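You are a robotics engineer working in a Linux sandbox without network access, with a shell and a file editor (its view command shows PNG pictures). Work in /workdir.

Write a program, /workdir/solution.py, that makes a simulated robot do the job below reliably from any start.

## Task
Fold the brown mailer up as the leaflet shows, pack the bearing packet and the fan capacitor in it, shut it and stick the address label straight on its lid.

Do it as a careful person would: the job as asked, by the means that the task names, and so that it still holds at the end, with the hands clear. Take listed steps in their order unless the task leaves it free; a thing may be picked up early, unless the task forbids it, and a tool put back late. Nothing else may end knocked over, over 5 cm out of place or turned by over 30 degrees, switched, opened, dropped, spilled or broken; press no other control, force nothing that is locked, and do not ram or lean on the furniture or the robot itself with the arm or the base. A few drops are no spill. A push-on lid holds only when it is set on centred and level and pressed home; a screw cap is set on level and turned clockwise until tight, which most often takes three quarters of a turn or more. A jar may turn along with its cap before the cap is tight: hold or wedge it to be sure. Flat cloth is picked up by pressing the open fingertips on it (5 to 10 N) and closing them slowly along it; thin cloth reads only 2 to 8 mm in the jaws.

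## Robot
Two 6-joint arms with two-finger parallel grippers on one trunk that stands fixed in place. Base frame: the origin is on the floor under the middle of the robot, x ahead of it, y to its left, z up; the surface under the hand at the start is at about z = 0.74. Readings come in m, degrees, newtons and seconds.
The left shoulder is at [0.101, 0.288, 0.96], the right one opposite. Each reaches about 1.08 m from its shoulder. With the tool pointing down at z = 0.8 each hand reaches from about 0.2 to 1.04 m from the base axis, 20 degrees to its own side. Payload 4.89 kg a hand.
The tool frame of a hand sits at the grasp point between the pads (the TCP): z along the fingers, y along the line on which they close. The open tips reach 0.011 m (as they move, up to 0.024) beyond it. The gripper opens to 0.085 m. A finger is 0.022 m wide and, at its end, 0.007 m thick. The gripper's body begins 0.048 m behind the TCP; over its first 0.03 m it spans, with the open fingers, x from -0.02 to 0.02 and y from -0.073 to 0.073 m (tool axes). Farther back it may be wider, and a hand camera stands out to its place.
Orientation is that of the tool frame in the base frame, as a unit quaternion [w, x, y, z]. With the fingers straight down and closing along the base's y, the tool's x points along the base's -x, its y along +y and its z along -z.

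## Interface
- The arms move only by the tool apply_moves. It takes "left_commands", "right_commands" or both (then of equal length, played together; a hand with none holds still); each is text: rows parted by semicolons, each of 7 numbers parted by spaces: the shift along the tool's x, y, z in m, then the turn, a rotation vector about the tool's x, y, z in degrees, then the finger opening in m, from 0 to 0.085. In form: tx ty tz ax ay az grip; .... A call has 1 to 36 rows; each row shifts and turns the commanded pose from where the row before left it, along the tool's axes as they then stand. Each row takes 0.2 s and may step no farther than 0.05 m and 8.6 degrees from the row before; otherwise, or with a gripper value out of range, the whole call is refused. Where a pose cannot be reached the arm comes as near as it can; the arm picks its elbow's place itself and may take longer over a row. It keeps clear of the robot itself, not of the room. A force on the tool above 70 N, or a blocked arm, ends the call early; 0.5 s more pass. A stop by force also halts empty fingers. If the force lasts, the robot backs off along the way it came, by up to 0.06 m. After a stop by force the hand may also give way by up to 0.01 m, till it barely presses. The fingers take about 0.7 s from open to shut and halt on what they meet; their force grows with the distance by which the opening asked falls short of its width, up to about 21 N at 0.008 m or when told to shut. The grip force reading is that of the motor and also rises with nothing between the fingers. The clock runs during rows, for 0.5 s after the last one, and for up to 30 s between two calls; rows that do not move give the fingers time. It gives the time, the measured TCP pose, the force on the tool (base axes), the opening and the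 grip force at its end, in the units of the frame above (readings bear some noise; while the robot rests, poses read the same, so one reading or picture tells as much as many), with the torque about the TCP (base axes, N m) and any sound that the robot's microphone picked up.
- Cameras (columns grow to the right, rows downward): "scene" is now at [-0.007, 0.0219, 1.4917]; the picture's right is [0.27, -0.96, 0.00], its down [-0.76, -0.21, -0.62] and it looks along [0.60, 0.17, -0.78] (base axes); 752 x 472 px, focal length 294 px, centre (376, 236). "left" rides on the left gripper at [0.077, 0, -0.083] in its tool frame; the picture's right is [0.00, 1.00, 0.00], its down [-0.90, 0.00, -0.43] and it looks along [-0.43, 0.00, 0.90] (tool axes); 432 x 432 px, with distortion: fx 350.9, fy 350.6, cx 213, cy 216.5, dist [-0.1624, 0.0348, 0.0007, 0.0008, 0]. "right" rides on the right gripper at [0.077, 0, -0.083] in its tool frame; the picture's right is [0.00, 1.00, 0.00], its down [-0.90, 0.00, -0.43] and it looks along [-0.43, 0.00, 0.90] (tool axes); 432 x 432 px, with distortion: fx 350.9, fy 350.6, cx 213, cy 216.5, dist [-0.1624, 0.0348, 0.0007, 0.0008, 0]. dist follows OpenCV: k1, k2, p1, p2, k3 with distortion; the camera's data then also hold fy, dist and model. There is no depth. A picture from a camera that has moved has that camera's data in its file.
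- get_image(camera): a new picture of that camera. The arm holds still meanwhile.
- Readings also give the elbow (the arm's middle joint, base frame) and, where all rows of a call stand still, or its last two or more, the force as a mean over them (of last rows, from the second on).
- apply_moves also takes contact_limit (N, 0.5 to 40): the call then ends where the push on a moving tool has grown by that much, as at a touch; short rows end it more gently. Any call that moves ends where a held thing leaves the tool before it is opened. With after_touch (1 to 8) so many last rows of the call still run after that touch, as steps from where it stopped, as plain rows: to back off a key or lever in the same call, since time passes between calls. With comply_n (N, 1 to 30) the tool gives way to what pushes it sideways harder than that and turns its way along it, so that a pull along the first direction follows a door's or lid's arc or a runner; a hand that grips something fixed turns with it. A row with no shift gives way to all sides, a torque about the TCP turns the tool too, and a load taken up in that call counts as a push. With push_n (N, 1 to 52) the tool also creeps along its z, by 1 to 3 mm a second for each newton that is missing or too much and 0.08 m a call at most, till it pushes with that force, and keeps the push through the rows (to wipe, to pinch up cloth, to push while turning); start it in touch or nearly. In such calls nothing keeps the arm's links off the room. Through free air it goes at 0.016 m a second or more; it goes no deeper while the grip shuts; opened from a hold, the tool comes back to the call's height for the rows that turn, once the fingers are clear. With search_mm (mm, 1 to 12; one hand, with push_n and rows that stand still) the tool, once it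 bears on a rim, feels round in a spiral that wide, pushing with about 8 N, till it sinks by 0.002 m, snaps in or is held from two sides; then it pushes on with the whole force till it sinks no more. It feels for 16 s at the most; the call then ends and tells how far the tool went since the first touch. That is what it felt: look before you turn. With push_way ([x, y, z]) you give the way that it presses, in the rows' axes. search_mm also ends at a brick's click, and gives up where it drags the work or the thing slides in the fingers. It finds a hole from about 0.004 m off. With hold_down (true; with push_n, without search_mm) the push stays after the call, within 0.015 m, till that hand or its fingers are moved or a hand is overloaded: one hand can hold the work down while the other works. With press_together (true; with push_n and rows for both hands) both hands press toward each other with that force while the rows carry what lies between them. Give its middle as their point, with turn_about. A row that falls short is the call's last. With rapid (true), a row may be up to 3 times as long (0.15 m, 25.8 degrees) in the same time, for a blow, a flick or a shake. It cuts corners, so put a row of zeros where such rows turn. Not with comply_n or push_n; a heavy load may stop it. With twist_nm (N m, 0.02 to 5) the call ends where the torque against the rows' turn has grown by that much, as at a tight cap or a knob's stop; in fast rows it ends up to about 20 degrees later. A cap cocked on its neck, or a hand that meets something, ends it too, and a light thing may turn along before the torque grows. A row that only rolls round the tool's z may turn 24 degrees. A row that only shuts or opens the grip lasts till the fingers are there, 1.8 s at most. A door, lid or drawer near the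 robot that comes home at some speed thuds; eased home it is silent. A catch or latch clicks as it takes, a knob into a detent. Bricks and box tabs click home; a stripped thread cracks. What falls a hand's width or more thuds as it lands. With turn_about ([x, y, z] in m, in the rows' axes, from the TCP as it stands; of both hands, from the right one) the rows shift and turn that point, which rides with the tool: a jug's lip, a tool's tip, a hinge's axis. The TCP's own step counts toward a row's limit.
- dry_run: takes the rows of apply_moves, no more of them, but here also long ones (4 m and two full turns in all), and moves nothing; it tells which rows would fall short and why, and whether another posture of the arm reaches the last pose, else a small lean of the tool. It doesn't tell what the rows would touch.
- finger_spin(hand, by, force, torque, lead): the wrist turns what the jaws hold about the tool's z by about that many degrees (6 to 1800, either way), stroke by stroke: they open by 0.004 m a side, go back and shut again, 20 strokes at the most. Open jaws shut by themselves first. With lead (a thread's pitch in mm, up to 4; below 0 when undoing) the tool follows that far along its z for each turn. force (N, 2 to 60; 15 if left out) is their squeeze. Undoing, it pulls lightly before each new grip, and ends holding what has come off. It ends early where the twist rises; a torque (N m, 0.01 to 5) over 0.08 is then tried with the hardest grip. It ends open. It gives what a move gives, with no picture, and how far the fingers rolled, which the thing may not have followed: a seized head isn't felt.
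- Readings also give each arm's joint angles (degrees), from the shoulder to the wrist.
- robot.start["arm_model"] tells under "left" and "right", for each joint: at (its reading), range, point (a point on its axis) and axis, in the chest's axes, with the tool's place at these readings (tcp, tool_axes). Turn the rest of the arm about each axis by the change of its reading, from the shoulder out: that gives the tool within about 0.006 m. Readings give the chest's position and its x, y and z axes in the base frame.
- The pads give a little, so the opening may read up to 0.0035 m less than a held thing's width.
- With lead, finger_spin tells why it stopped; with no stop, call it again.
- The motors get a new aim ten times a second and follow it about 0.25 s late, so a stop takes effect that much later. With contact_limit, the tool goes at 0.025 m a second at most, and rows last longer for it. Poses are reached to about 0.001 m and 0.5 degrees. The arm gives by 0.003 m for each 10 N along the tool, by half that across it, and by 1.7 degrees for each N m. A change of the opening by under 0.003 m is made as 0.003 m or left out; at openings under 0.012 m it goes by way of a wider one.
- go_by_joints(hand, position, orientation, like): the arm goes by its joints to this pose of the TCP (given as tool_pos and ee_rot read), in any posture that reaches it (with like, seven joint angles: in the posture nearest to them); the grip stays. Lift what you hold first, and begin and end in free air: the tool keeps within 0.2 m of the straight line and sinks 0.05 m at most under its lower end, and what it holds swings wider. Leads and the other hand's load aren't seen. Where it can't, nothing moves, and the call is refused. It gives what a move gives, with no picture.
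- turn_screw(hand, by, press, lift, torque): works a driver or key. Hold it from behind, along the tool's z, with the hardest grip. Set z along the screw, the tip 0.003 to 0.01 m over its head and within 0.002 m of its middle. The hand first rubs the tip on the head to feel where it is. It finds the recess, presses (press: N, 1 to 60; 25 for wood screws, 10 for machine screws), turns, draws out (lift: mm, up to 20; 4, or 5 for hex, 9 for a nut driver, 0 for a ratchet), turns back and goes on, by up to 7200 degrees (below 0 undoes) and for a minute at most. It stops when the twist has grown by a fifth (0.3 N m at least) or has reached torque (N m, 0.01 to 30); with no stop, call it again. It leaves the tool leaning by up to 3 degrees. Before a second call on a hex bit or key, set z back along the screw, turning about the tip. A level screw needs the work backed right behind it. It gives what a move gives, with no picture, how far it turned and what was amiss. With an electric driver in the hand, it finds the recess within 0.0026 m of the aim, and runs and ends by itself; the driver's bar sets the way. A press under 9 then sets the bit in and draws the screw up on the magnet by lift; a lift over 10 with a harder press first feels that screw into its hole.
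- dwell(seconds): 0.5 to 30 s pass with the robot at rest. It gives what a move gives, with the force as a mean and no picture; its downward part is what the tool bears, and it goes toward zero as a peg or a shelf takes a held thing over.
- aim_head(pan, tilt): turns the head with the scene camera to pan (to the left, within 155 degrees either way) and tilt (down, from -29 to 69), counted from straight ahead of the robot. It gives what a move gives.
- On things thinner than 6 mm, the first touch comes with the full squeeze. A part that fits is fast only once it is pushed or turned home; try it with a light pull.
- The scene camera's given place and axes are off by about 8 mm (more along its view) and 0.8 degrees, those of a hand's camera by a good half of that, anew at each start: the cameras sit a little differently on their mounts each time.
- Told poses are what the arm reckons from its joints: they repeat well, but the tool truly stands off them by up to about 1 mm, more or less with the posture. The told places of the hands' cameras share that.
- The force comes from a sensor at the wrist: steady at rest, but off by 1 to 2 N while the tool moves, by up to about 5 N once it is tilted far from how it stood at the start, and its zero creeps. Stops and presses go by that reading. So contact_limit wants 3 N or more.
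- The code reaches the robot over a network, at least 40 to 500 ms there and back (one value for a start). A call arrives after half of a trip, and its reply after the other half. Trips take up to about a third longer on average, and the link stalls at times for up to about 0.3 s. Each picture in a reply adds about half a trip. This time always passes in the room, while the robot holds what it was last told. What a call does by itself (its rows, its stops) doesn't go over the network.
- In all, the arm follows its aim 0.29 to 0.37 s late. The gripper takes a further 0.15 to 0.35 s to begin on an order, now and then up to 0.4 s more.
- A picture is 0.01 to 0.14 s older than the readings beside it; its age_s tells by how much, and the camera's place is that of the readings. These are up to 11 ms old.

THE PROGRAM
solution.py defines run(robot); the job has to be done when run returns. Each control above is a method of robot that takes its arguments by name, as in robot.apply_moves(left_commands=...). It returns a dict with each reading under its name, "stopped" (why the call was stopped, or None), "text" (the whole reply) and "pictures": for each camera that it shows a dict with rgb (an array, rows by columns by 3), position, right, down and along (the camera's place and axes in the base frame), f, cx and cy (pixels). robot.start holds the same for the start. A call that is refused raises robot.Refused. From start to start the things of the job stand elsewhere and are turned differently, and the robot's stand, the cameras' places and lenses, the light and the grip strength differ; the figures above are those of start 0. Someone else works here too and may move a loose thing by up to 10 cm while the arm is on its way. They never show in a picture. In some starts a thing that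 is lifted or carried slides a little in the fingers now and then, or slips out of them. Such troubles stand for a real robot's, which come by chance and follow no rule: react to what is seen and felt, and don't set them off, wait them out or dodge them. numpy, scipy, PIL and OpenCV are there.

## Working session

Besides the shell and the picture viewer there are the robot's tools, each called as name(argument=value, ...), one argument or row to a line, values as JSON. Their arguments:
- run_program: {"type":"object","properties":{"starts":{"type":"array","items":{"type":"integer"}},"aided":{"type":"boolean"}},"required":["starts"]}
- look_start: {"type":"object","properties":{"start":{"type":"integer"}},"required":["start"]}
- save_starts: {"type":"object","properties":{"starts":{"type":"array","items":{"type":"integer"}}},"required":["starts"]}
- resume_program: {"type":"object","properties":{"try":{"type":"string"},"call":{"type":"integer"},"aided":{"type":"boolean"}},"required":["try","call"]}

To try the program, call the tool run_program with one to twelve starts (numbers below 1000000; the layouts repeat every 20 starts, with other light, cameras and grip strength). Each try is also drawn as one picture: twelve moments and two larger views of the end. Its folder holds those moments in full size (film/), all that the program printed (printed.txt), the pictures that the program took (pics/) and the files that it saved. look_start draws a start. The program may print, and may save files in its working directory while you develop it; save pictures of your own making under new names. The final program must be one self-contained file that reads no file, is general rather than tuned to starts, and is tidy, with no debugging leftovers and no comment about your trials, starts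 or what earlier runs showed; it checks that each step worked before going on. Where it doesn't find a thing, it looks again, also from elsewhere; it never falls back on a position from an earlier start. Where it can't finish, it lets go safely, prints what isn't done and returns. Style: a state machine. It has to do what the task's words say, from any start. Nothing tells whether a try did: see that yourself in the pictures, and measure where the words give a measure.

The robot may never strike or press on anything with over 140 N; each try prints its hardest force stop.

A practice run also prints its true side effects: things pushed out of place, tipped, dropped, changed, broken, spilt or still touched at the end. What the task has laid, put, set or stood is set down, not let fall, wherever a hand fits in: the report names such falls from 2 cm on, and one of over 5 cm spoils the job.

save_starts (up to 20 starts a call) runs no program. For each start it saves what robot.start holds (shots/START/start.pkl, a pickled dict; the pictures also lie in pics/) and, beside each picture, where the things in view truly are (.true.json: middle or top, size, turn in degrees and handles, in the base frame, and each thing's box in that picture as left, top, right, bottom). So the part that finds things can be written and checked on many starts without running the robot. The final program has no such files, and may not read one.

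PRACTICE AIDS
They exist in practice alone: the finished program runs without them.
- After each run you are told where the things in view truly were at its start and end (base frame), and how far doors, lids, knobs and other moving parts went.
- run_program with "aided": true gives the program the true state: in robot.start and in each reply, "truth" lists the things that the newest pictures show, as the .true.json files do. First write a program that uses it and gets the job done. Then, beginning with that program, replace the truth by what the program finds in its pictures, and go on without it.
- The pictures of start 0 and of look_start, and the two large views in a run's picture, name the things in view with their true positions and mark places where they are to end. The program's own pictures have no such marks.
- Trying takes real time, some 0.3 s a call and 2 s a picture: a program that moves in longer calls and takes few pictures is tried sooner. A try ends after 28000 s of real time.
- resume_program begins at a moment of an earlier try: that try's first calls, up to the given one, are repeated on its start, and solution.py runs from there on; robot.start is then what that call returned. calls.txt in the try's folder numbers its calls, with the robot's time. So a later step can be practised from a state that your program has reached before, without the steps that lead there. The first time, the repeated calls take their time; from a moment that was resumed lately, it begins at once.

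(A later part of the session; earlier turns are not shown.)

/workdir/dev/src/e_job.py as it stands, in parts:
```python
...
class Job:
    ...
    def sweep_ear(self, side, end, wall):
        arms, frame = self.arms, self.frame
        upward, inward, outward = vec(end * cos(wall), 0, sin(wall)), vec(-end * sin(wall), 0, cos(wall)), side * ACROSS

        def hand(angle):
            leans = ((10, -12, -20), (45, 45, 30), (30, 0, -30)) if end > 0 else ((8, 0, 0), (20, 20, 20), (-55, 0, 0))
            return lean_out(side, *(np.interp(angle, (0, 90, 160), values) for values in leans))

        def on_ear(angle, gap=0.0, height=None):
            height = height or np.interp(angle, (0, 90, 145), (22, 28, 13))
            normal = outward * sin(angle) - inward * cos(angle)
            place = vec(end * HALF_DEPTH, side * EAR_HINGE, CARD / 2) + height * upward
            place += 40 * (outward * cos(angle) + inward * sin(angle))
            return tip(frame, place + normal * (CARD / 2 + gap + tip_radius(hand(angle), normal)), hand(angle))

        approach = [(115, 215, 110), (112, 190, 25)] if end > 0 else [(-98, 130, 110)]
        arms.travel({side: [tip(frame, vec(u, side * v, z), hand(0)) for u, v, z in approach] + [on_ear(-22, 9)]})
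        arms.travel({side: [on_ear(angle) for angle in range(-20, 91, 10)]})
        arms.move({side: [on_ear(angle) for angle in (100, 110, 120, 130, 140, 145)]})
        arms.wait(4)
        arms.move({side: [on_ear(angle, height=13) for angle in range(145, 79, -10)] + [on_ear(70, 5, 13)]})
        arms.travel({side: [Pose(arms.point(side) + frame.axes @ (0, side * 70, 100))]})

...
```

```bash
cd /workdir; grep -E "^(370|355) " runs/077_start26/log.txt | sed 's/; another.*//; s/ [^ ]*short: .*(row/ (row/; s/the arm would meet the robot.s body; //' | cut -c1-100 | awk '{k=$1" "$2" "$4; c[k]++; if(c[k]<=3) print}' | head -24
```

```text
370 -110 r sweep_ear:1241 -92,-133,45 d fall (row 11: short by 0.004 m and 0.0 degrees
355 -110 r sweep_ear:1241 -92,-133,45 , 12, 13, 14, 15, 16 (row 11: short by 0.028 m and 0.0 degrees
355 -110 r sweep_ear:1242 -83,-137,45 , 12, 13, 14, 15, 16 (row 11: short by 0.028 m and 0.0 degrees
355 -110 r sweep_ear:1242 -78,-141,45 , 12, 13, 14, 15, 16 (row 11: short by 0.028 m and 0.0 degrees
355 -110 r sweep_ear:1242 -72,-143,46 , 12, 13, 14, 15, 16 (row 11: short by 0.028 m and 0.0 degrees
355 80 l sweep_ear:1241 -92,133,45 d fall (row 11: short by 0.011 m and 0.0 degrees
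370 130 l sweep_ear:1241 -92,133,45 d fall (row 11: short by 0.013 m and 0.0 degrees
355 130 l sweep_ear:1241 -92,133,45 , 16, 17, 18, 19, 20 (row 11: short by 0.032 m and 0.0 degrees
355 130 l sweep_ear:1242 -83,137,45 , 16, 17, 18, 19, 20 (row 11: short by 0.032 m and 0.0 degrees
355 130 l sweep_ear:1242 -78,141,45 , 16, 17, 18, 19, 20 (row 11: short by 0.032 m and 0.0 degrees
355 130 l sweep_ear:1242 -72,143,46 , 16, 17, 18, 19, 20 (row 11: short by 0.032 m and 0.0 degrees
370 190 l sweep_ear:1241 -92,133,45 ll (row 11: short by 0.018 m and 0.0 degrees
370 190 l sweep_ear:1242 -83,137,45 ll (row 11: short by 0.018 m and 0.0 degrees
355 190 l sweep_ear:1241 -81,158,148 2, 13, 14, 15, 16, 17 (row 6: short by 0.012 m and 6.0 degrees
355 190 l sweep_ear:1241 -88,148,140 2, 13, 14, 15, 16, 17 (row 6: short by 0.012 m and 6.0 degrees
355 190 l sweep_ear:1241 -95,138,133 2, 13, 14, 15, 16, 17 (row 6: short by 0.012 m and 6.0 degrees
355 190 l sweep_ear:1242 -83,137,45 2, 13, 14, 15, 16, 17 (row 6: short by 0.012 m and 6.0 degrees
355 190 l sweep_ear:1242 -78,141,45 2, 13, 14, 15, 16, 17 (row 6: short by 0.012 m and 6.0 degrees
355 190 l sweep_ear:1242 -72,143,46 2, 13, 14, 15, 16, 17 (row 6: short by 0.012 m and 6.0 degrees
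```

```bash
cd /workdir; python3 - <<'E'
p='dev/src/e_job.py';s=open(p).read()
s=s.replace("((8, 0, 0), (20, 20, 20), (-55, 0, 0))","((20, 2, 0), (20, 20, 20), (0, 0, 0))")
s=s.replace("height = height or np.interp(angle, (0, 90, 145), (22, 28, 13))","height = height or np.interp(angle, (0, 90, 145), (22 if end > 0 else 30, 28, 13))")
s=s.replace("else [(-98, 130, 110)]","else [(-100, 130, 110)]").replace("+ [on_ear(-22, 9)]})","+ [on_ear(-22, 9 if end > 0 else 15)]})")
open(p,'w').write(s)
E
cat dev/reach.py > dev/x.py; echo "def experiment(j): reach(j,[365,350],[-120,-40,20,80,130,210],'sweep')" >> dev/x.py; dev/mk runs/073_start26/state_0000_survey.pk dev/x.py
```

```text
(no output)
```

resume_program(
  try="073_start26",
  call=1,
  aided=true,
)

```text
start 26: the program ran to its end; ended at 16 s after 49 calls; force stops 0; side effects: none; picture: runs/078_start26/film.png
truly, at the start (base frame, m): brown mailer middle [0.563, 0.084, 0.741], turned -29.0 degrees; bearing packet middle [0.451, 0.319, 0.749], turned -131.0 degrees; brown mailer inside top [0.565, 0.088, 0.743], turned -29.0 degrees; fan capacitor middle [0.552, 0.485, 0.749], turned 167.0 degrees; address label middle [0.51, -0.286, 0.81], turned -82.0 degrees; brown mailer right front ear middle [0.626, -0.055, 0.741], turned to -0.0 degrees (shut 90.0, open 0.0); label feeder middle [0.565, -0.278, 0.792], turned -82.0 degrees; brown mailer right inner wall middle [0.737, -0.013, 0.741], turned to 0.0 degrees (shut 90.0, open 0.0); brown mailer right wall top middle [0.707, 0.004, 0.741], turned to 0.0 degrees (shut 90.0, open 0.0); brown mailer right outer wall middle [0.677, 0.021, 0.741], turned to 0.0 degrees (shut 90.0, open 0.0); brown mailer front wall middle [0.518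, 0.003, 0.741], turned to 0.0 degrees (shut 90.0, open 0.0); brown mailer right back ear middle [0.715, 0.105, 0.741], turned to 0.0 degrees (shut 90.0, open 0.0); brown mailer left lid wing middle [0.557, 0.3, 0.741], turned to 0.0 degrees (shut 90.0, open 0.0); brown mailer tuck flap middle [0.695, 0.322, 0.741], turned to -0.0 degrees (shut 90.0, open 0.0); brown mailer back wall middle [0.608, 0.166, 0.741], turned to -0.0 degrees (shut 90.0, open 0.0); brown mailer left front ear middle [0.412, 0.063, 0.741], turned to -0.0 degrees (shut 90.0, open 0.0)
truly, at the end (base frame, m): brown mailer middle [0.563, 0.084, 0.741], turned -29.0 degrees; bearing packet middle [0.451, 0.319, 0.749], turned -131.0 degrees; brown mailer inside top [0.565, 0.088, 0.743], turned -29.0 degrees; fan capacitor middle [0.552, 0.485, 0.749], turned 167.0 degrees; address label middle [0.51, -0.286, 0.81], turned -82.0 degrees; label feeder middle [0.565, -0.278, 0.792], turned -82.0 degrees; brown mailer left lid wing middle [0.557, 0.3, 0.741], turned to 0.0 degrees (shut 90.0, open 0.0); brown mailer tuck flap middle [0.695, 0.322, 0.741], turned to -0.0 degrees (shut 90.0, open 0.0); brown mailer left back ear middle [0.501, 0.224, 0.741], turned to 0.0 degrees (shut 90.0, open 0.0); brown mailer lid middle [0.653, 0.245, 0.741], turned to -0.0 degrees (shut 90.0, open 0.0)
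truly, parts that move: brown mailer right front ear turns from 90 (shut) to 0 (open) degrees: -0 at the start, -0 to -0 on the way, -0 at the end; brown mailer right inner wall turns from 90 (shut) to 0 (open) degrees: 0 at the start, 0 to 0 on the way, 0 at the end; brown mailer right wall top turns from 90 (shut) to 0 (open) degrees: 0 at the start, 0 to 0 on the way, 0 at the end; brown mailer right outer wall turns from 90 (shut) to 0 (open) degrees: 0 at the start, 0 to 0 on the way, 0 at the end; brown mailer front wall turns from 90 (shut) to 0 (open) degrees: 0 at the start, 0 to 0 on the way, 0 at the end; brown mailer right back ear turns from 90 (shut) to 0 (open) degrees: 0 at the start, 0 to 0 on the way, 0 at the end; brown mailer left lid wing turns from 90 (shut) to 0 (open) degrees: 0 at the start, 0 to 0 on the way, 0 at the end; brown mailer tuck flap turns from 90 (shut) to 0 (open) degrees: -0 at the start, -0 to -0 on the way, -0 at the end
-120 
-40 
20 
80 
130 
210 l sweep_ear:1243 350 | l sweep_ear:1245 350
```

```bash
cd /workdir; dev/mk
```

```text
(no output)
```

run_program(
  starts=[42,46,20,23,32,33],
  aided=true,
)

```text
start 42: the program did not end by itself; ended at 71536 s after 50379 calls; force stops 0; side effects: spares capacitor was dropped, not set down; fan capacitor was let fall 7 cm into its place; picture: runs/079_start42/film.png
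truly, at the start (base frame, m): brown mailer middle [0.589, 0.108, 0.741], turned 167.0 degrees; bearing packet middle [0.444, 0.358, 0.749], turned 59.0 degrees; brown mailer inside top [0.588, 0.104, 0.743], turned 167.0 degrees; fan capacitor middle [0.431, 0.257, 0.749], turned -53.0 degrees; address label middle [0.721, -0.198, 0.81], turned -126.0 degrees; brown mailer lid middle [0.548, -0.072, 0.741], turned to -0.0 degrees (shut 90.0, open 0.0); brown mailer tuck flap middle [0.529, -0.158, 0.741], turned to -0.0 degrees (shut 90.0, open 0.0); brown mailer left lid wing middle [0.656, -0.098, 0.741], turned to 0.0 degrees (shut 90.0, open 0.0); brown mailer back wall middle [0.568, 0.017, 0.741], turned to -0.0 degrees (shut 90.0, open 0.0); brown mailer right lid wing middle [0.44, -0.049, 0.741], turned to 0.0 degrees (shut 90.0, open 0.0); brown mailer left back ear middle [0.688, -0.009, 0.741], turned to 0.0 degrees (shut 90.0, open 0.0); brown mailer right back ear middle [0.449, 0.045, 0.741], turned to 0.0 degrees (shut 90.0, open 0.0); label feeder middle [0.765, -0.23, 0.792], turned -126.0 degrees; brown mailer right front ear middle [0.49, 0.224, 0.741], turned to -0.0 degrees (shut 90.0, open 0.0); brown mailer left outer wall middle [0.716, 0.079, 0.741], turned to 0.0 degrees (shut 90.0, open 0.0); brown mailer front wall middle [0.609, 0.198, 0.741], turned to 0.0 degrees (shut 90.0, open 0.0)
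truly, at the end (base frame, m): brown mailer middle [0.589, 0.108, 0.741], turned 167.0 degrees; bearing packet middle [0.444, 0.358, 0.749], turned 59.0 degrees; brown mailer inside top [0.588, 0.104, 0.743], turned 167.0 degrees; fan capacitor middle [0.506, 0.324, 0.749], turned -70.0 degrees; address label middle [0.721, -0.198, 0.81], turned -126.0 degrees; brown mailer left outer wall middle [0.716, 0.079, 0.741], turned to 0.0 degrees (shut 90.0, open 0.0); brown mailer left front ear middle [0.729, 0.17, 0.741], turned to -0.0 degrees (shut 90.0, open 0.0); brown mailer left wall top middle [0.75, 0.071, 0.741], turned to 0.0 degrees (shut 90.0, open 0.0); brown mailer right wall top middle [0.428, 0.144, 0.741], turned to 0.0 degrees (shut 90.0, open 0.0); brown mailer right inner wall middle [0.395, 0.151, 0.741], turned to 0.0 degrees (shut 90.0, open 0.0); leaflet middle [0.949, 0.127, 0.873], turned -89.0 degrees; brown mailer right outer wall middle [0.462, 0.136, 0.741], turned to 0.0 degrees (shut 90.0, open 0.0); brown mailer left inner wall middle [0.783, 0.064, 0.741], turned to 0.0 degrees (shut 90.0, open 0.0); brown mailer right back ear middle [0.449, 0.045, 0.741], turned to 0.0 degrees (shut 90.0, open 0.0); brown mailer left back ear middle [0.688, -0.009, 0.741], turned to 0.0 degrees (shut 90.0, open 0.0); brown mailer right front ear middle [0.49, 0.224, 0.741], turned to -0.0 degrees (shut 90.0, open 0.0)
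truly, parts that move: brown mailer lid turns from 90 (shut) to 0 (open) degrees: -0 at the start, -0 to -0 on the way, -0 at the end; brown mailer tuck flap turns from 90 (shut) to 0 (open) degrees: -0 at the start, -0 to -0 on the way, -0 at the end; brown mailer left lid wing turns from 90 (shut) to 0 (open) degrees: 0 at the start, 0 to 0 on the way, 0 at the end; brown mailer back wall turns from 90 (shut) to 0 (open) degrees: -0 at the start, -0 to -0 on the way, -0 at the end; brown mailer right lid wing turns from 90 (shut) to 0 (open) degrees: 0 at the start, 0 to 0 on the way, 0 at the end; brown mailer left back ear turns from 90 (shut) to 0 (open) degrees: 0 at the start, 0 to 0 on the way, 0 at the end; brown mailer right back ear turns from 90 (shut) to 0 (open) degrees: 0 at the start, 0 to 0 on the way, 0 at the end; brown mailer right front ear turns from 90 (shut) to 0 (open) degrees: -0 at the start, -0 to -0 on the way, -0 at the end
bring_to_edge: the fan capacitor is not in the fingers

start 46: the program ran to its end; ended at 350 s after 179 calls; force stops 2, the hardest at 70 N; side effects: none; picture: runs/079_start46/film.png
truly, at the start (base frame, m): brown mailer middle [0.563, 0.084, 0.741], turned -29.0 degrees; bearing packet middle [0.451, 0.319, 0.749], turned -131.0 degrees; brown mailer inside top [0.565, 0.088, 0.743], turned -29.0 degrees; fan capacitor middle [0.552, 0.485, 0.749], turned 167.0 degrees; address label middle [0.51, -0.286, 0.81], turned -82.0 degrees; brown mailer right front ear middle [0.626, -0.055, 0.741], turned to -0.0 degrees (shut 90.0, open 0.0); label feeder middle [0.565, -0.278, 0.792], turned -82.0 degrees; brown mailer right wall top middle [0.707, 0.004, 0.741], turned to 0.0 degrees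 (shut 90.0, open 0.0); brown mailer right inner wall middle [0.737, -0.013, 0.741], turned to 0.0 degrees (shut 90.0, open 0.0); brown mailer right outer wall middle [0.677, 0.021, 0.741], turned to 0.0 degrees (shut 90.0, open 0.0); brown mailer front wall middle [0.518, 0.003, 0.741], turned to 0.0 degrees (shut 90.0, open 0.0); brown mailer tuck flap middle [0.695, 0.322, 0.741], turned to -0.0 degrees (shut 90.0, open 0.0); brown mailer left lid wing middle [0.557, 0.3, 0.741], turned to 0.0 degrees (shut 90.0, open 0.0); brown mailer right back ear middle [0.715, 0.105, 0.741], turned to 0.0 degrees (shut 90.0, open 0.0); brown mailer lid middle [0.653, 0.245, 0.741], turned to -0.0 degrees (shut 90.0, open 0.0); brown mailer back wall middle [0.608, 0.166, 0.741], turned to -0.0 degrees (shut 90.0, open 0.0)
truly, at the end (base frame, m): brown mailer middle [0.395, 0.121, 0.741], turned -103.0 degrees; bearing packet middle [0.444, 0.549, 0.749], turned -90.0 degrees; brown mailer inside top [0.399, 0.12, 0.743], turned -103.0 degrees; fan capacitor middle [0.552, 0.485, 0.749], turned 167.0 degrees; address label middle [0.51, -0.286, 0.81], turned -82.0 degrees; brown mailer left lid wing middle [0.486, 0.213, 0.865], turned to 7.4 degrees (shut 90.0, open 0.0); brown mailer left inner wall middle [0.441, 0.315, 0.743], turned to 0.8 degrees (shut 90.0, open 0.0); label feeder middle [0.565, -0.278, 0.792], turned -82.0 degrees; brown mailer left wall top middle [0.433, 0.282, 0.742], turned to 1.0 degrees (shut 90.0, open 0.0); brown mailer left front ear middle [0.364, 0.254, 0.772], turned to 3.3 degrees (shut 90.0, open 0.0); brown mailer left back ear middle [0.493, 0.223, 0.771], turned to -16.7 degrees (shut 90.0, open 0.0); brown mailer left outer wall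 middle [0.425, 0.248, 0.741], turned to -0.0 degrees (shut 90.0, open 0.0); brown mailer tuck flap middle [0.469, 0.104, 0.952], turned to -0.0 degrees (shut 90.0, open 0.0)
truly, parts that move: brown mailer right front ear turns from 90 (shut) to 0 (open) degrees: -0 at the start, -33.7 to 0.1 on the way, -16.2 at the end; brown mailer right wall top turns from 90 (shut) to 0 (open) degrees: 0 at the start, 0 to 2 on the way, 1.1 at the end; brown mailer right inner wall turns from 90 (shut) to 0 (open) degrees: 0 at the start, 0 to 0 on the way, -0 at the end; brown mailer right outer wall turns from 90 (shut) to 0 (open) degrees: 0 at the start, -0.2 to 2.9 on the way, 0.4 at the end; brown mailer front wall turns from 90 (shut) to 0 (open) degrees: 0 at the start, -0.9 to 148.3 on the way, 88.1 at the end; brown mailer tuck flap turns from 90 (shut) to 0 (open) degrees: -0 at the start, -0 to -0 on the way, -0 at the end; brown mailer left lid wing turns from 90 (shut) to 0 (open) degrees: 0 at the start, 0 to 17.7 on the way, 7.4 at the end; brown mailer right back ear turns from 90 (shut) to 0 (open) degrees: 0 at the start, -36.2 to 0.2 on the way, -16.7 at the end
fold_ears: the left hand did not reach its place
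inspect: the half folded mailer has left its place at the edge
inspect: the half folded mailer has left its place at the edge
inspect: the half folded mailer has left its place at the edge
inspect: the half folded mailer has left its place at the edge
inspect: the half folded mailer has left its place at the edge
Gave up at 'inspect'. Not done: folding, packing the bearing packet, packing the fan capacitor, shutting, labelling.

start 20: the program ran to its end; ended at 264 s after 135 calls; force stops 0; side effects: none; picture: runs/079_start20/film.png
truly, at the start (base frame, m): brown mailer middle [0.49, 0.082, 0.741], turned -89.0 degrees; bearing packet middle [0.679, 0.474, 0.749], turned 154.0 degrees; brown mailer inside top [0.494, 0.082, 0.743], turned -89.0 degrees; fan capacitor middle [0.579, 0.408, 0.749], turned 7.0 degrees; address label middle [0.745, -0.123, 0.81], turned -117.0 degrees; brown mailer right inner wall middle [0.492, -0.118, 0.741], turned to 0.0 degrees (shut 90.0, open 0.0); brown mailer right wall top middle [0.492, -0.083, 0.741], turned to 0.0 degrees (shut 90.0, open 0.0); brown mailer right back ear middle [0.583, -0.04, 0.741], turned to 0.0 degrees (shut 90.0, open 0.0); brown mailer right outer wall middle [0.492, -0.048, 0.741], turned to 0.0 degrees (shut 90.0, open 0.0); brown mailer right lid wing middle [0.677, -0.027, 0.741], turned to 0.0 degrees (shut 90.0, open 0.0); brown mailer right front ear middle [0.4, -0.042, 0.741], turned to -0.0 degrees (shut 90.0, open 0.0); brown mailer back wall middle [0.584, 0.083, 0.741], turned to -0.0 degrees (shut 90.0, open 0.0); label feeder middle [0.794, -0.147, 0.792], turned -117.0 degrees; brown mailer lid middle [0.675, 0.083, 0.741], turned to -0.0 degrees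 (shut 90.0, open 0.0); brown mailer front wall middle [0.398, 0.081, 0.741], turned to 0.0 degrees (shut 90.0, open 0.0); brown mailer tuck flap middle [0.763, 0.084, 0.741], turned to -0.0 degrees (shut 90.0, open 0.0)
truly, at the end (base frame, m): brown mailer middle [0.447, 0.068, 0.741], turned -103.0 degrees; bearing packet middle [0.679, 0.474, 0.749], turned 154.0 degrees; brown mailer inside top [0.451, 0.067, 0.743], turned -103.0 degrees; fan capacitor middle [0.579, 0.408, 0.749], turned 7.0 degrees; address label middle [0.745, -0.123, 0.81], turned -117.0 degrees; brown mailer left inner wall middle [0.491, 0.262, 0.743], turned to 1.0 degrees (shut 90.0, open 0.0); brown mailer left lid wing middle [0.54, 0.16, 0.865], turned to 7.5 degrees (shut 90.0, open 0.0); brown mailer left wall top middle [0.483, 0.229, 0.742], turned to 1.1 degrees (shut 90.0, open 0.0); brown mailer left front ear middle [0.416, 0.2, 0.772], turned to 4.2 degrees (shut 90.0, open 0.0); brown mailer left outer wall middle [0.475, 0.195, 0.742], turned to 0.0 degrees (shut 90.0, open 0.0); brown mailer left back ear middle [0.543, 0.171, 0.771], turned to -14.8 degrees (shut 90.0, open 0.0)
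truly, parts that move: brown mailer right inner wall turns from 90 (shut) to 0 (open) degrees: 0 at the start, 0 to 0 on the way, -0 at the end; brown mailer right wall top turns from 90 (shut) to 0 (open) degrees: 0 at the start, 0 to 1.7 on the way, 1 at the end; brown mailer right back ear turns from 90 (shut) to 0 (open) degrees: 0 at the start, -32.4 to 0.1 on the way, -14.9 at the end; brown mailer right outer wall turns from 90 (shut) to 0 (open) degrees: 0 at the start, -0.2 to 3.4 on the way, 0.5 at the end; brown mailer right lid wing turns from 90 (shut) to 0 (open) degrees: 0 at the start, 0 to 0 on the way, 0 at the end; brown mailer right front ear turns from 90 (shut) to 0 (open) degrees: -0 at the start, -45.7 to -0 on the way, -23.3 at the end; brown mailer back wall turns from 90 (shut) to 0 (open) degrees: -0 at the start, -0.6 to 149.2 on the way, 84 at the end; brown mailer lid turns from 90 (shut) to 0 (open) degrees: -0 at the start, -0 to 6.5 on the way, 0.6 at the end
fold_ears: the left hand did not reach its place
inspect: the half folded mailer has left its place at the edge
inspect: the half folded mailer has left its place at the edge
inspect: the half folded mailer has left its place at the edge
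inspect: the half folded mailer has left its place at the edge
inspect: the half folded mailer has left its place at the edge
Gave up at 'inspect'. Not done: folding, packing the bearing packet, packing the fan capacitor, shutting, labelling.

start 23: the program ran to its end; ended at 534 s after 348 calls; force stops 0; side effects: none; picture: runs/079_start23/film.png
truly, at the start (base frame, m): brown mailer middle [0.717, 0.12, 0.741], turned -171.0 degrees; bearing packet middle [0.726, 0.363, 0.749], turned 16.0 degrees; brown mailer inside top [0.718, 0.116, 0.743], turned -171.0 degrees; fan capacitor middle [0.606, 0.441, 0.749], turned -56.0 degrees; address label middle [0.562, -0.246, 0.81], turned -69.0 degrees; label feeder middle [0.613, -0.227, 0.792], turned -69.0 degrees; brown mailer right lid wing middle [0.638, -0.081, 0.741], turned to 0.0 degrees (shut 90.0, open 0.0); brown mailer right back ear middle [0.611, 0.009, 0.741], turned to 0.0 degrees (shut 90.0, open 0.0); brown mailer lid middle [0.747, -0.062, 0.741], turned to -0.0 degrees (shut 90.0, open 0.0); brown mailer tuck flap middle [0.761, -0.149, 0.741], turned to -0.0 degrees (shut 90.0, open 0.0); brown mailer back wall middle [0.732, 0.028, 0.741], turned to -0.0 degrees (shut 90.0, open 0.0); brown mailer right wall top middle [0.555, 0.093, 0.741], turned to 0.0 degrees (shut 90.0, open 0.0); brown mailer right outer wall middle [0.589, 0.098, 0.741], turned to 0.0 degrees (shut 90.0, open 0.0); brown mailer right inner wall middle [0.521, 0.087, 0.741], turned to 0.0 degrees (shut 90.0, open 0.0); brown mailer right front ear middle [0.582, 0.19, 0.741], turned to -0.0 degrees (shut 90.0, open 0.0); brown mailer left lid wing middle [0.856, -0.045, 0.741], turned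 to 0.0 degrees (shut 90.0, open 0.0)
truly, at the end (base frame, m): brown mailer middle [0.496, 0.166, 0.741], turned -104.0 degrees; bearing packet middle [0.741, 0.515, 0.749], turned 0.0 degrees; brown mailer inside top [0.5, 0.165, 0.743], turned -104.0 degrees; fan capacitor middle [0.61, 0.517, 0.749], turned -91.0 degrees; address label middle [0.562, -0.246, 0.81], turned -69.0 degrees; brown mailer left lid wing middle [0.589, 0.257, 0.865], turned to 7.8 degrees (shut 90.0, open 0.0); brown mailer left inner wall middle [0.543, 0.359, 0.742], turned to 0.2 degrees (shut 90.0, open 0.0); brown mailer left front ear middle [0.465, 0.299, 0.772], turned to 2.4 degrees (shut 90.0, open 0.0); brown mailer left wall top middle [0.535, 0.326, 0.742], turned to 1.0 degrees (shut 90.0, open 0.0); brown mailer left outer wall middle [0.527, 0.292, 0.742], turned to 0.0 degrees (shut 90.0, open 0.0); brown mailer left back ear middle [0.594, 0.267, 0.771], turned to -14.9 degrees (shut 90.0, open 0.0); brown mailer tuck flap middle [0.573, 0.147, 0.951], turned to -0.0 degrees (shut 90.0, open 0.0); brown mailer lid middle [0.566, 0.149, 0.864], turned to 1.0 degrees (shut 90.0, open 0.0); label feeder middle [0.613, -0.227, 0.792], turned -69.0 degrees; brown mailer front wall middle [0.435, 0.181, 0.773], turned to 88.1 degrees (shut 90.0, open 0.0)
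truly, parts that move: brown mailer right lid wing turns from 90 (shut) to 0 (open) degrees: 0 at the start, 0 to 0.1 on the way, 0 at the end; brown mailer right back ear turns from 90 (shut) to 0 (open) degrees: 0 at the start, -32.6 to 1.1 on the way, -14.9 at the end; brown mailer lid turns from 90 (shut) to 0 (open) degrees: -0 at the start, -0 to 6.3 on the way, 1 at the end; brown mailer tuck flap turns from 90 (shut) to 0 (open) degrees: -0 at the start, -0 to -0 on the way, -0 at the end; brown mailer back wall turns from 90 (shut) to 0 (open) degrees: -0 at the start, -0.5 to 149.3 on the way, 84.5 at the end; brown mailer right wall top turns from 90 (shut) to 0 (open) degrees: 0 at the start, 0 to 1.8 on the way, 1.1 at the end; brown mailer right outer wall turns from 90 (shut) to 0 (open) degrees: 0 at the start, -0.2 to 2.8 on the way, 0.4 at the end; brown mailer right inner wall turns from 90 (shut) to 0 (open) degrees: 0 at the start, -0.1 to 0 on the way, -0 at the end
bring_to_edge: the bearing packet is not in the fingers
fold_ears: the left hand did not reach its place
inspect: the half folded mailer has left its place at the edge
inspect: the half folded mailer has left its place at the edge
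inspect: the half folded mailer has left its place at the edge
inspect: the half folded mailer has left its place at the edge
inspect: the half folded mailer has left its place at the edge
Gave up at 'inspect'. Not done: folding, packing the bearing packet, packing the fan capacitor, shutting, labelling.

start 32: the program ran to its end; ended at 370 s after 187 calls; force stops 0; side effects: none; picture: runs/079_start32/film.png
truly, at the start (base frame, m): brown mailer middle [0.654, 0.074, 0.741], turned 127.0 degrees; bearing packet middle [0.764, 0.315, 0.749], turned 51.0 degrees; brown mailer inside top [0.651, 0.072, 0.743], turned 127.0 degrees; fan capacitor middle [0.621, 0.412, 0.749], turned -149.0 degrees; address label middle [0.601, -0.286, 0.81], turned -82.0 degrees; brown mailer left lid wing middle [0.571, -0.125, 0.741], turned to 0.0 degrees (shut 90.0, open 0.0); brown mailer lid middle [0.506, -0.036, 0.741], turned to -0.0 degrees (shut 90.0, open 0.0); brown mailer left back ear middle [0.654, -0.079, 0.741], turned to 0.0 degrees (shut 90.0, open 0.0); brown mailer tuck flap middle [0.436, -0.089, 0.741], turned to -0.0 degrees (shut 90.0, open 0.0); brown mailer back wall middle [0.579, 0.018, 0.741], turned to -0.0 degrees (shut 90.0, open 0.0); label feeder middle [0.656, -0.278, 0.792], turned -82.0 degrees; brown mailer right inner wall middle [0.535, 0.234, 0.741], turned to 0.0 degrees (shut 90.0, open 0.0); brown mailer right front ear middle [0.655, 0.227, 0.741], turned to -0.0 degrees (shut 90.0, open 0.0); brown mailer right lid wing middle [0.44, 0.052, 0.741], turned to 0.0 degrees (shut 90.0, open 0.0); brown mailer left outer wall middle [0.732, -0.03, 0.741], turned to 0.0 degrees (shut 90.0, open 0.0); brown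 mailer right wall top middle [0.556, 0.206, 0.741], turned to 0.0 degrees (shut 90.0, open 0.0)
truly, at the end (base frame, m): brown mailer middle [0.447, 0.106, 0.741], turned -103.0 degrees; bearing packet middle [0.764, 0.315, 0.749], turned 51.0 degrees; brown mailer inside top [0.45, 0.105, 0.743], turned -103.0 degrees; fan capacitor middle [0.621, 0.412, 0.749], turned -149.0 degrees; address label middle [0.601, -0.286, 0.81], turned -82.0 degrees; brown mailer left inner wall middle [0.49, 0.3, 0.743], turned to 1.0 degrees (shut 90.0, open 0.0); brown mailer left lid wing middle [0.539, 0.198, 0.865], turned to 7.8 degrees (shut 90.0, open 0.0); brown mailer left wall top middle [0.483, 0.267, 0.742], turned to 1.0 degrees (shut 90.0, open 0.0); brown mailer left front ear middle [0.415, 0.238, 0.772], turned to 6.0 degrees (shut 90.0, open 0.0); label feeder middle [0.656, -0.278, 0.792], turned -82.0 degrees; brown mailer left outer wall middle [0.475, 0.233, 0.742], turned to 0.0 degrees (shut 90.0, open 0.0); brown mailer left back ear middle [0.543, 0.209, 0.771], turned to -14.6 degrees (shut 90.0, open 0.0); brown mailer tuck flap middle [0.525, 0.089, 0.951], turned to -0.0 degrees (shut 90.0, open 0.0)
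truly, parts that move: brown mailer left lid wing turns from 90 (shut) to 0 (open) degrees: 0 at the start, 0 to 18.4 on the way, 7.8 at the end; brown mailer lid turns from 90 (shut) to 0 (open) degrees: -0 at the start, -0 to 6.6 on the way, 0.9 at the end; brown mailer left back ear turns from 90 (shut) to 0 (open) degrees: 0 at the start, -31.7 to 0.4 on the way, -14.6 at the end; brown mailer tuck flap turns from 90 (shut) to 0 (open) degrees: -0 at the start, -0 to -0 on the way, -0 at the end; brown mailer back wall turns from 90 (shut) to 0 (open) degrees: -0 at the start, -0.5 to 149.1 on the way, 84.3 at the end; brown mailer right inner wall turns from 90 (shut) to 0 (open) degrees: 0 at the start, 0 to 0 on the way, -0 at the end; brown mailer right front ear turns from 90 (shut) to 0 (open) degrees: -0 at the start, -33.4 to 0.2 on the way, -16.1 at the end; brown mailer right lid wing turns from 90 (shut) to 0 (open) degrees: 0 at the start, 0 to 0.1 on the way, 0 at the end
fold_ears: the left hand did not reach its place
inspect: the half folded mailer has left its place at the edge
inspect: the half folded mailer has left its place at the edge
inspect: the half folded mailer has left its place at the edge
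inspect: the half folded mailer has left its place at the edge
inspect: the half folded mailer has left its place at the edge
Gave up at 'inspect'. Not done: folding, packing the bearing packet, packing the fan capacitor, shutting, labelling.

start 33: the program ran to its end; ended at 385 s after 193 calls; force stops 0; side effects: none; picture: runs/079_start33/film.png
truly, at the start (base frame, m): brown mailer middle [0.624, 0.017, 0.741], turned -64.0 degrees; bearing packet middle [0.633, 0.322, 0.749], turned -167.0 degrees; brown mailer inside top [0.628, 0.019, 0.743], turned -64.0 degrees; fan capacitor middle [0.78, 0.321, 0.749], turned 145.0 degrees; address label middle [0.737, -0.273, 0.81], turned -60.0 degrees; brown mailer right front ear middle [0.595, -0.133, 0.741], turned to -0.0 degrees (shut 90.0, open 0.0); brown mailer right outer wall middle [0.681, -0.1, 0.741], turned to 0.0 degrees (shut 90.0, open 0.0); brown mailer right wall top middle [0.696, -0.131, 0.741], turned to 0.0 degrees (shut 90.0, open 0.0); brown mailer right inner wall middle [0.711, -0.162, 0.741], turned to 0.0 degrees (shut 90.0, open 0.0); brown mailer front wall middle [0.541, -0.023, 0.741], turned to 0.0 degrees (shut 90.0, open 0.0); brown mailer left lid wing middle [0.743, 0.197, 0.741], turned to 0.0 degrees (shut 90.0, open 0.0); brown mailer left back ear middle [0.654, 0.167, 0.741], turned to 0.0 degrees (shut 90.0, open 0.0); label feeder middle [0.785, -0.245, 0.792], turned -60.0 degrees; brown mailer right back ear middle [0.76, -0.053, 0.741], turned to 0.0 degrees (shut 90.0, open 0.0); brown mailer left inner wall middle [0.538, 0.197, 0.741], turned to 0.0 degrees (shut 90.0, open 0.0); brown mailer left wall top middle [0.553, 0.166, 0.741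], turned to 0.0 degrees (shut 90.0, open 0.0)
truly, at the end (base frame, m): brown mailer middle [0.544, 0.128, 0.741], turned -102.0 degrees; bearing packet middle [0.636, 0.481, 0.749], turned -180.0 degrees; brown mailer inside top [0.548, 0.127, 0.743], turned -102.0 degrees; fan capacitor middle [0.752, 0.48, 0.749], turned 90.0 degrees; address label middle [0.737, -0.273, 0.81], turned -60.0 degrees; brown mailer left inner wall middle [0.585, 0.323, 0.743], turned to 0.9 degrees (shut 90.0, open 0.0); brown mailer left front ear middle [0.51, 0.26, 0.772], turned to 4.6 degrees (shut 90.0, open 0.0); brown mailer left lid wing middle [0.634, 0.222, 0.865], turned to 7.7 degrees (shut 90.0, open 0.0); brown mailer left wall top middle [0.578, 0.289, 0.742], turned to 1.1 degrees (shut 90.0, open 0.0); brown mailer left outer wall middle [0.571, 0.255, 0.741], turned to -0.0 degrees (shut 90.0, open 0.0); brown mailer left back ear middle [0.639, 0.232, 0.771], turned to -15.7 degrees (shut 90.0, open 0.0); brown mailer tuck flap middle [0.621, 0.112, 0.951], turned to -0.0 degrees (shut 90.0, open 0.0)
truly, parts that move: brown mailer right front ear turns from 90 (shut) to 0 (open) degrees: -0 at the start, -27.9 to 0.2 on the way, -13.2 at the end; brown mailer right outer wall turns from 90 (shut) to 0 (open) degrees: 0 at the start, -0.2 to 2.9 on the way, 0.4 at the end; brown mailer right wall top turns from 90 (shut) to 0 (open) degrees: 0 at the start, 0 to 1.9 on the way, 1.1 at the end; brown mailer right inner wall turns from 90 (shut) to 0 (open) degrees: 0 at the start, 0 to 0 on the way, -0 at the end; brown mailer front wall turns from 90 (shut) to 0 (open) degrees: 0 at the start, -0.6 to 147 on the way, 87.4 at the end; brown mailer left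 lid wing turns from 90 (shut) to 0 (open) degrees: 0 at the start, 0 to 18.2 on the way, 7.7 at the end; brown mailer left back ear turns from 90 (shut) to 0 (open) degrees: 0 at the start, -34.1 to 0.3 on the way, -15.7 at the end; brown mailer right back ear turns from 90 (shut) to 0 (open) degrees: 0 at the start, -34.1 to 0 on the way, -15.7 at the end
fold_ears: the left hand did not reach its place
inspect: the half folded mailer has left its place at the edge
inspect: the half folded mailer has left its place at the edge
inspect: the half folded mailer has left its place at the edge
inspect: the half folded mailer has left its place at the edge
inspect: the half folded mailer has left its place at the edge
Gave up at 'inspect'. Not done: folding, packing the bearing packet, packing the fan capacitor, shutting, labelling.
```

```bash
cd /workdir; ls runs | tail -12; wc -l dev/src/*.py; cat dev/mk
```

```text
073_start39
074_start26
075_start26
076_start26
077_start26
078_start26
079_start20
079_start23
079_start32
079_start33
079_start42
079_start46
  190 dev/src/a_geometry.py
  243 dev/src/b_vision.py
  183 dev/src/c_arms.py
  162 dev/src/d_plan.py
  899 dev/src/e_job.py
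 1677 total
#!/bin/bash
# mk [clean|resume-state-file [experiment.py]]: builds solution.py
cd /workdir; cat dev/src/*.py > solution.py
if [ "$1" != clean ]; then cat dev/hook.py >> solution.py; [ -n "$1" ] && echo "_RESUME='$(realpath $1)'" >> solution.py; [ -n "$2" ] && cat $2 >> solution.py; fi
python3 -m pyflakes solution.py 2>/dev/null | head; python3 -c "exec(open('/workdir/solution.py').read())"
```

```bash
cd /workdir; cat dev/src/c_arms.py
```

```text
# ---------------------------------------------------------------- the arms

Pose = namedtuple("Pose", "point axes grip rows", defaults=(None, None, None, 1))
DOWN = np.diag([-1.0, 1.0, -1.0])
OPEN = 85.0
PAD_HALF_WIDTH, PAD = 11.0, 6.5
CAMERA, CAMERA_TILT = vec(77, 0, -83), 25.5
EASY_YAW = 35.0


def lean(along=0.0, across=0.0, yaw=0.0):
    """A hand that points down, turned by yaw, with its wrist tipped toward +u and +v."""
    return rotation((-across, along, 0)) @ rotation(UP * yaw) @ DOWN


def lean_out(side, along=0.0, outward=0.0, yaw=0.0):
    """The same for the left side, and its mirror image for the right."""
    return lean(along, side * outward, side * yaw)


def lean_of(side, axes):
    """The three angles of `lean`, with the yaw counted the way the wrist can turn."""
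    up = -axes[:, 2]
    tilt = up[:2] * np.degrees(np.arccos(np.clip(up[2], -1, 1))) / (np.linalg.norm(up[:2]) + 1e-12)
    twist = rotation((tilt[1], -tilt[0], 0)) @ axes @ DOWN
    yaw = np.degrees(np.arctan2(twist[1, 0], twist[0, 0]))
    return vec(*tilt, wrap(yaw + side * EASY_YAW) - side * EASY_YAW)


def finger_length(grip):
    """How far the fingertips stand beyond the tool's point."""
    return np.sqrt(57.5 ** 2 - (grip / 2 - 5.5) ** 2) - 33


def tip_radius(axes, normal):
    """How far the shut fingertips reach out along a normal."""
    return PAD_HALF_WIDTH * abs(normal @ axes[:, 0]) + PAD * abs(normal @ axes[:, 1])


def tip(frame, place, axes, grip=0.0, at=(0, 0, 0), rows=1):
    """The pose that brings the point between the fingertips, plus `at` in the tool's axes, to a place."""
    return Pose(frame.point(place - axes @ (UP * finger_length(grip) + at)), frame.axes @ axes, grip, rows)


def gaze(frame, target, distance, yaw, tilt, grip=OPEN):
    """The pose in which the hand's camera looks at a place, toward yaw and tilted off the vertical."""
    turn = rotation(UP * yaw)
    axes = turn @ lean(CAMERA_TILT - tilt)
    camera = target - distance * turn @ vec(sin(tilt), 0, -cos(tilt))
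    return Pose(frame.point(camera - axes @ CAMERA), frame.axes @ axes, grip)


class Arms:
    """Turns poses into rows, and keeps the newest readings and the commanded poses."""

    ROWS_A_CALL = 36

    def __init__(self, robot):
        self.robot = robot
        self.reading = robot.start
        self.aim = {side: self.pose(side) for side in SIDES}
        self.heard = ""
        self.kept_shut = set()

    def pose(self, side):
        w, x, y, z = self.reading[f"{HAND[side]}_ee_rot"]
        return Pose(self.point(side), Rotation.from_quat([x, y, z, w]).as_matrix(), min(self.width(side), OPEN))

    def point(self, side):
        return 1000 * np.array(self.reading[f"{HAND[side]}_tool_pos"])

    def force(self, side):
        return np.array(self.reading[f"{HAND[side]}_contact_force"])

    def width(self, side):
        return 1000 * self.reading[f"{HAND[side]}_grip_width"]

    def call(self, control, **arguments):
        try:
            reply = getattr(self.robot, control)(**arguments)
        except self.robot.Refused as refusal:
            raise Trouble(f"the robot refused a call: {refusal}") from refusal
        self.reading = {**self.reading, **reply}
        self.heard += reply.get("heard") or ""
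        return reply

    def wait(self, seconds):
        self.call("dwell", seconds=seconds)

    def resume_from_reading(self, side):
        self.aim[side] = self.pose(side)._replace(grip=self.aim[side].grip)

    def steps(self, side, way, step):
        """Cuts a way into poses that are one row apart. What a pose leaves out stays as it was."""
        poses, last = [], self.aim[side]
        for pose in way:
            pose = Pose(*(old if new is None else new for old, new in zip(last, pose)))
            if side in self.kept_shut:
                pose = pose._replace(grip=0.0)
            start, end = lean_of(side, last.axes), lean_of(side, pose.axes)
            turn = np.linalg.norm(end[:2] - start[:2]) + abs(end[2] - start[2])
            count = int(np.ceil(max(pose.rows, np.linalg.norm(pose.point - last.point) / step, turn / 8.4)))
            for share in np.arange(1, count + 1) / count:
                poses.append(Pose(last.point + share * (pose.point - last.point),
                                  lean(*(start + share * (end - start))), pose.grip))
            last = pose
        return poses

    def rows(self, side, poses):
        rows = []
        for last, pose in zip([self.aim[side]] + poses, poses):
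            values = (*(pose.point - last.point) @ last.axes / 1000,
                      *rotation_vector(last.axes.T @ pose.axes), pose.grip / 1000)
            rows.append(" ".join(f"{value:.5f}" for value in values))
        return ";".join(rows)

    def move(self, ways, step=45.0, slack=6.0, **options):
        """Plays each hand's way, going on from its commanded pose: for moves under load.

        The robot halts when something slides out of the fingers, as card does in the course
        of folding, and at a row that is out of reach. Unless the hand is then more than
        `slack` short of that row, the way is taken up again.
        """
        plans = {side: self.steps(side, way, step) for side, way in ways.items()}
        while any(plans.values()):
            count = min(max(len(plan) for plan in plans.values()), self.ROWS_A_CALL)
            batch = {side: (plan + [(plan or [self.aim[side]])[-1]] * count)[:count] for side, plan in plans.items()}
            commands = {f"{HAND[side]}_commands": self.rows(side, poses) for side, poses in batch.items()}
            reply = self.call("apply_moves", **commands, **options)
            stopped, short = reply["stopped"] or "", "".join(re.findall(".*hand out of reach.*", reply["text"]))
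            row = re.search(r"row (\d+)", stopped + short)
            count = int(np.clip(int(row.group(1)), 1, count)) if row else count
            last = {side: poses[count - 1] for side, poses in batch.items()}
            for side in batch:
                self.aim[side] = last[side]
                plans[side] = plans[side][count:]
                if stopped or f"{HAND[side]} hand out" in short:
                    self.resume_from_reading(side)
                    plans[side] = self.steps(side, ([] if short else [last[side]]) + plans[side], step)
            if stopped and "left the tool" not in stopped:
                raise Trouble(stopped)
            if short:
                self.check_places(last, slack)

    def check_places(self, poses, slack):
        for side, pose in poses.items():
            if np.linalg.norm(self.point(side) - pose.point) > slack:
                raise Trouble(f"the {HAND[side]} hand did not reach its place")

    def can_follow(self, side, way):
        """Tells whether a way is in the arm's reach, without moving."""
        self.resume_from_reading(side)
        return "would fall short" not in self.call("dry_run", **{f"{HAND[side]}_commands": self.rows(side, way)})["text"]

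    def touch(self, side, pose, force=4.0):
        """Creeps toward a pose. Tells whether something stopped the hand on the way."""
        self.resume_from_reading(side)
        poses = self.steps(side, [pose], 1.0)[:self.ROWS_A_CALL]
        reply = self.call("apply_moves", **{f"{HAND[side]}_commands": self.rows(side, poses)}, contact_limit=force)
        self.aim[side] = poses[-1]
        self.resume_from_reading(side)
        return bool(reply["stopped"])

    def travel(self, ways, step=45.0, slack=6.0):
        """Plays ways that begin and end free of load, and checks that the hands got there."""
        for side in ways:
            self.resume_from_reading(side)
        self.move(ways, step, slack)
        self.check_places({side: self.aim[side] for side in ways}, slack)

    def rise(self, sides, height):
        """Lifts hands straight up out of a touch."""
        for side in sides:
            self.resume_from_reading(side)
        self.move({side: [Pose(self.point(side) + UP * min(20, height), rows=2), Pose(self.point(side) + UP * height)]
                   for side in sides}, slack=30)

    def bear_down(self, side, force):
        """Presses down from a touch, and keeps pressing while the other hand works."""
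        way = [float(part) for part in -UP @ self.aim[side].axes]
        self.move({side: [Pose(rows=5)]}, push_n=force, push_way=way, hold_down=True)
```

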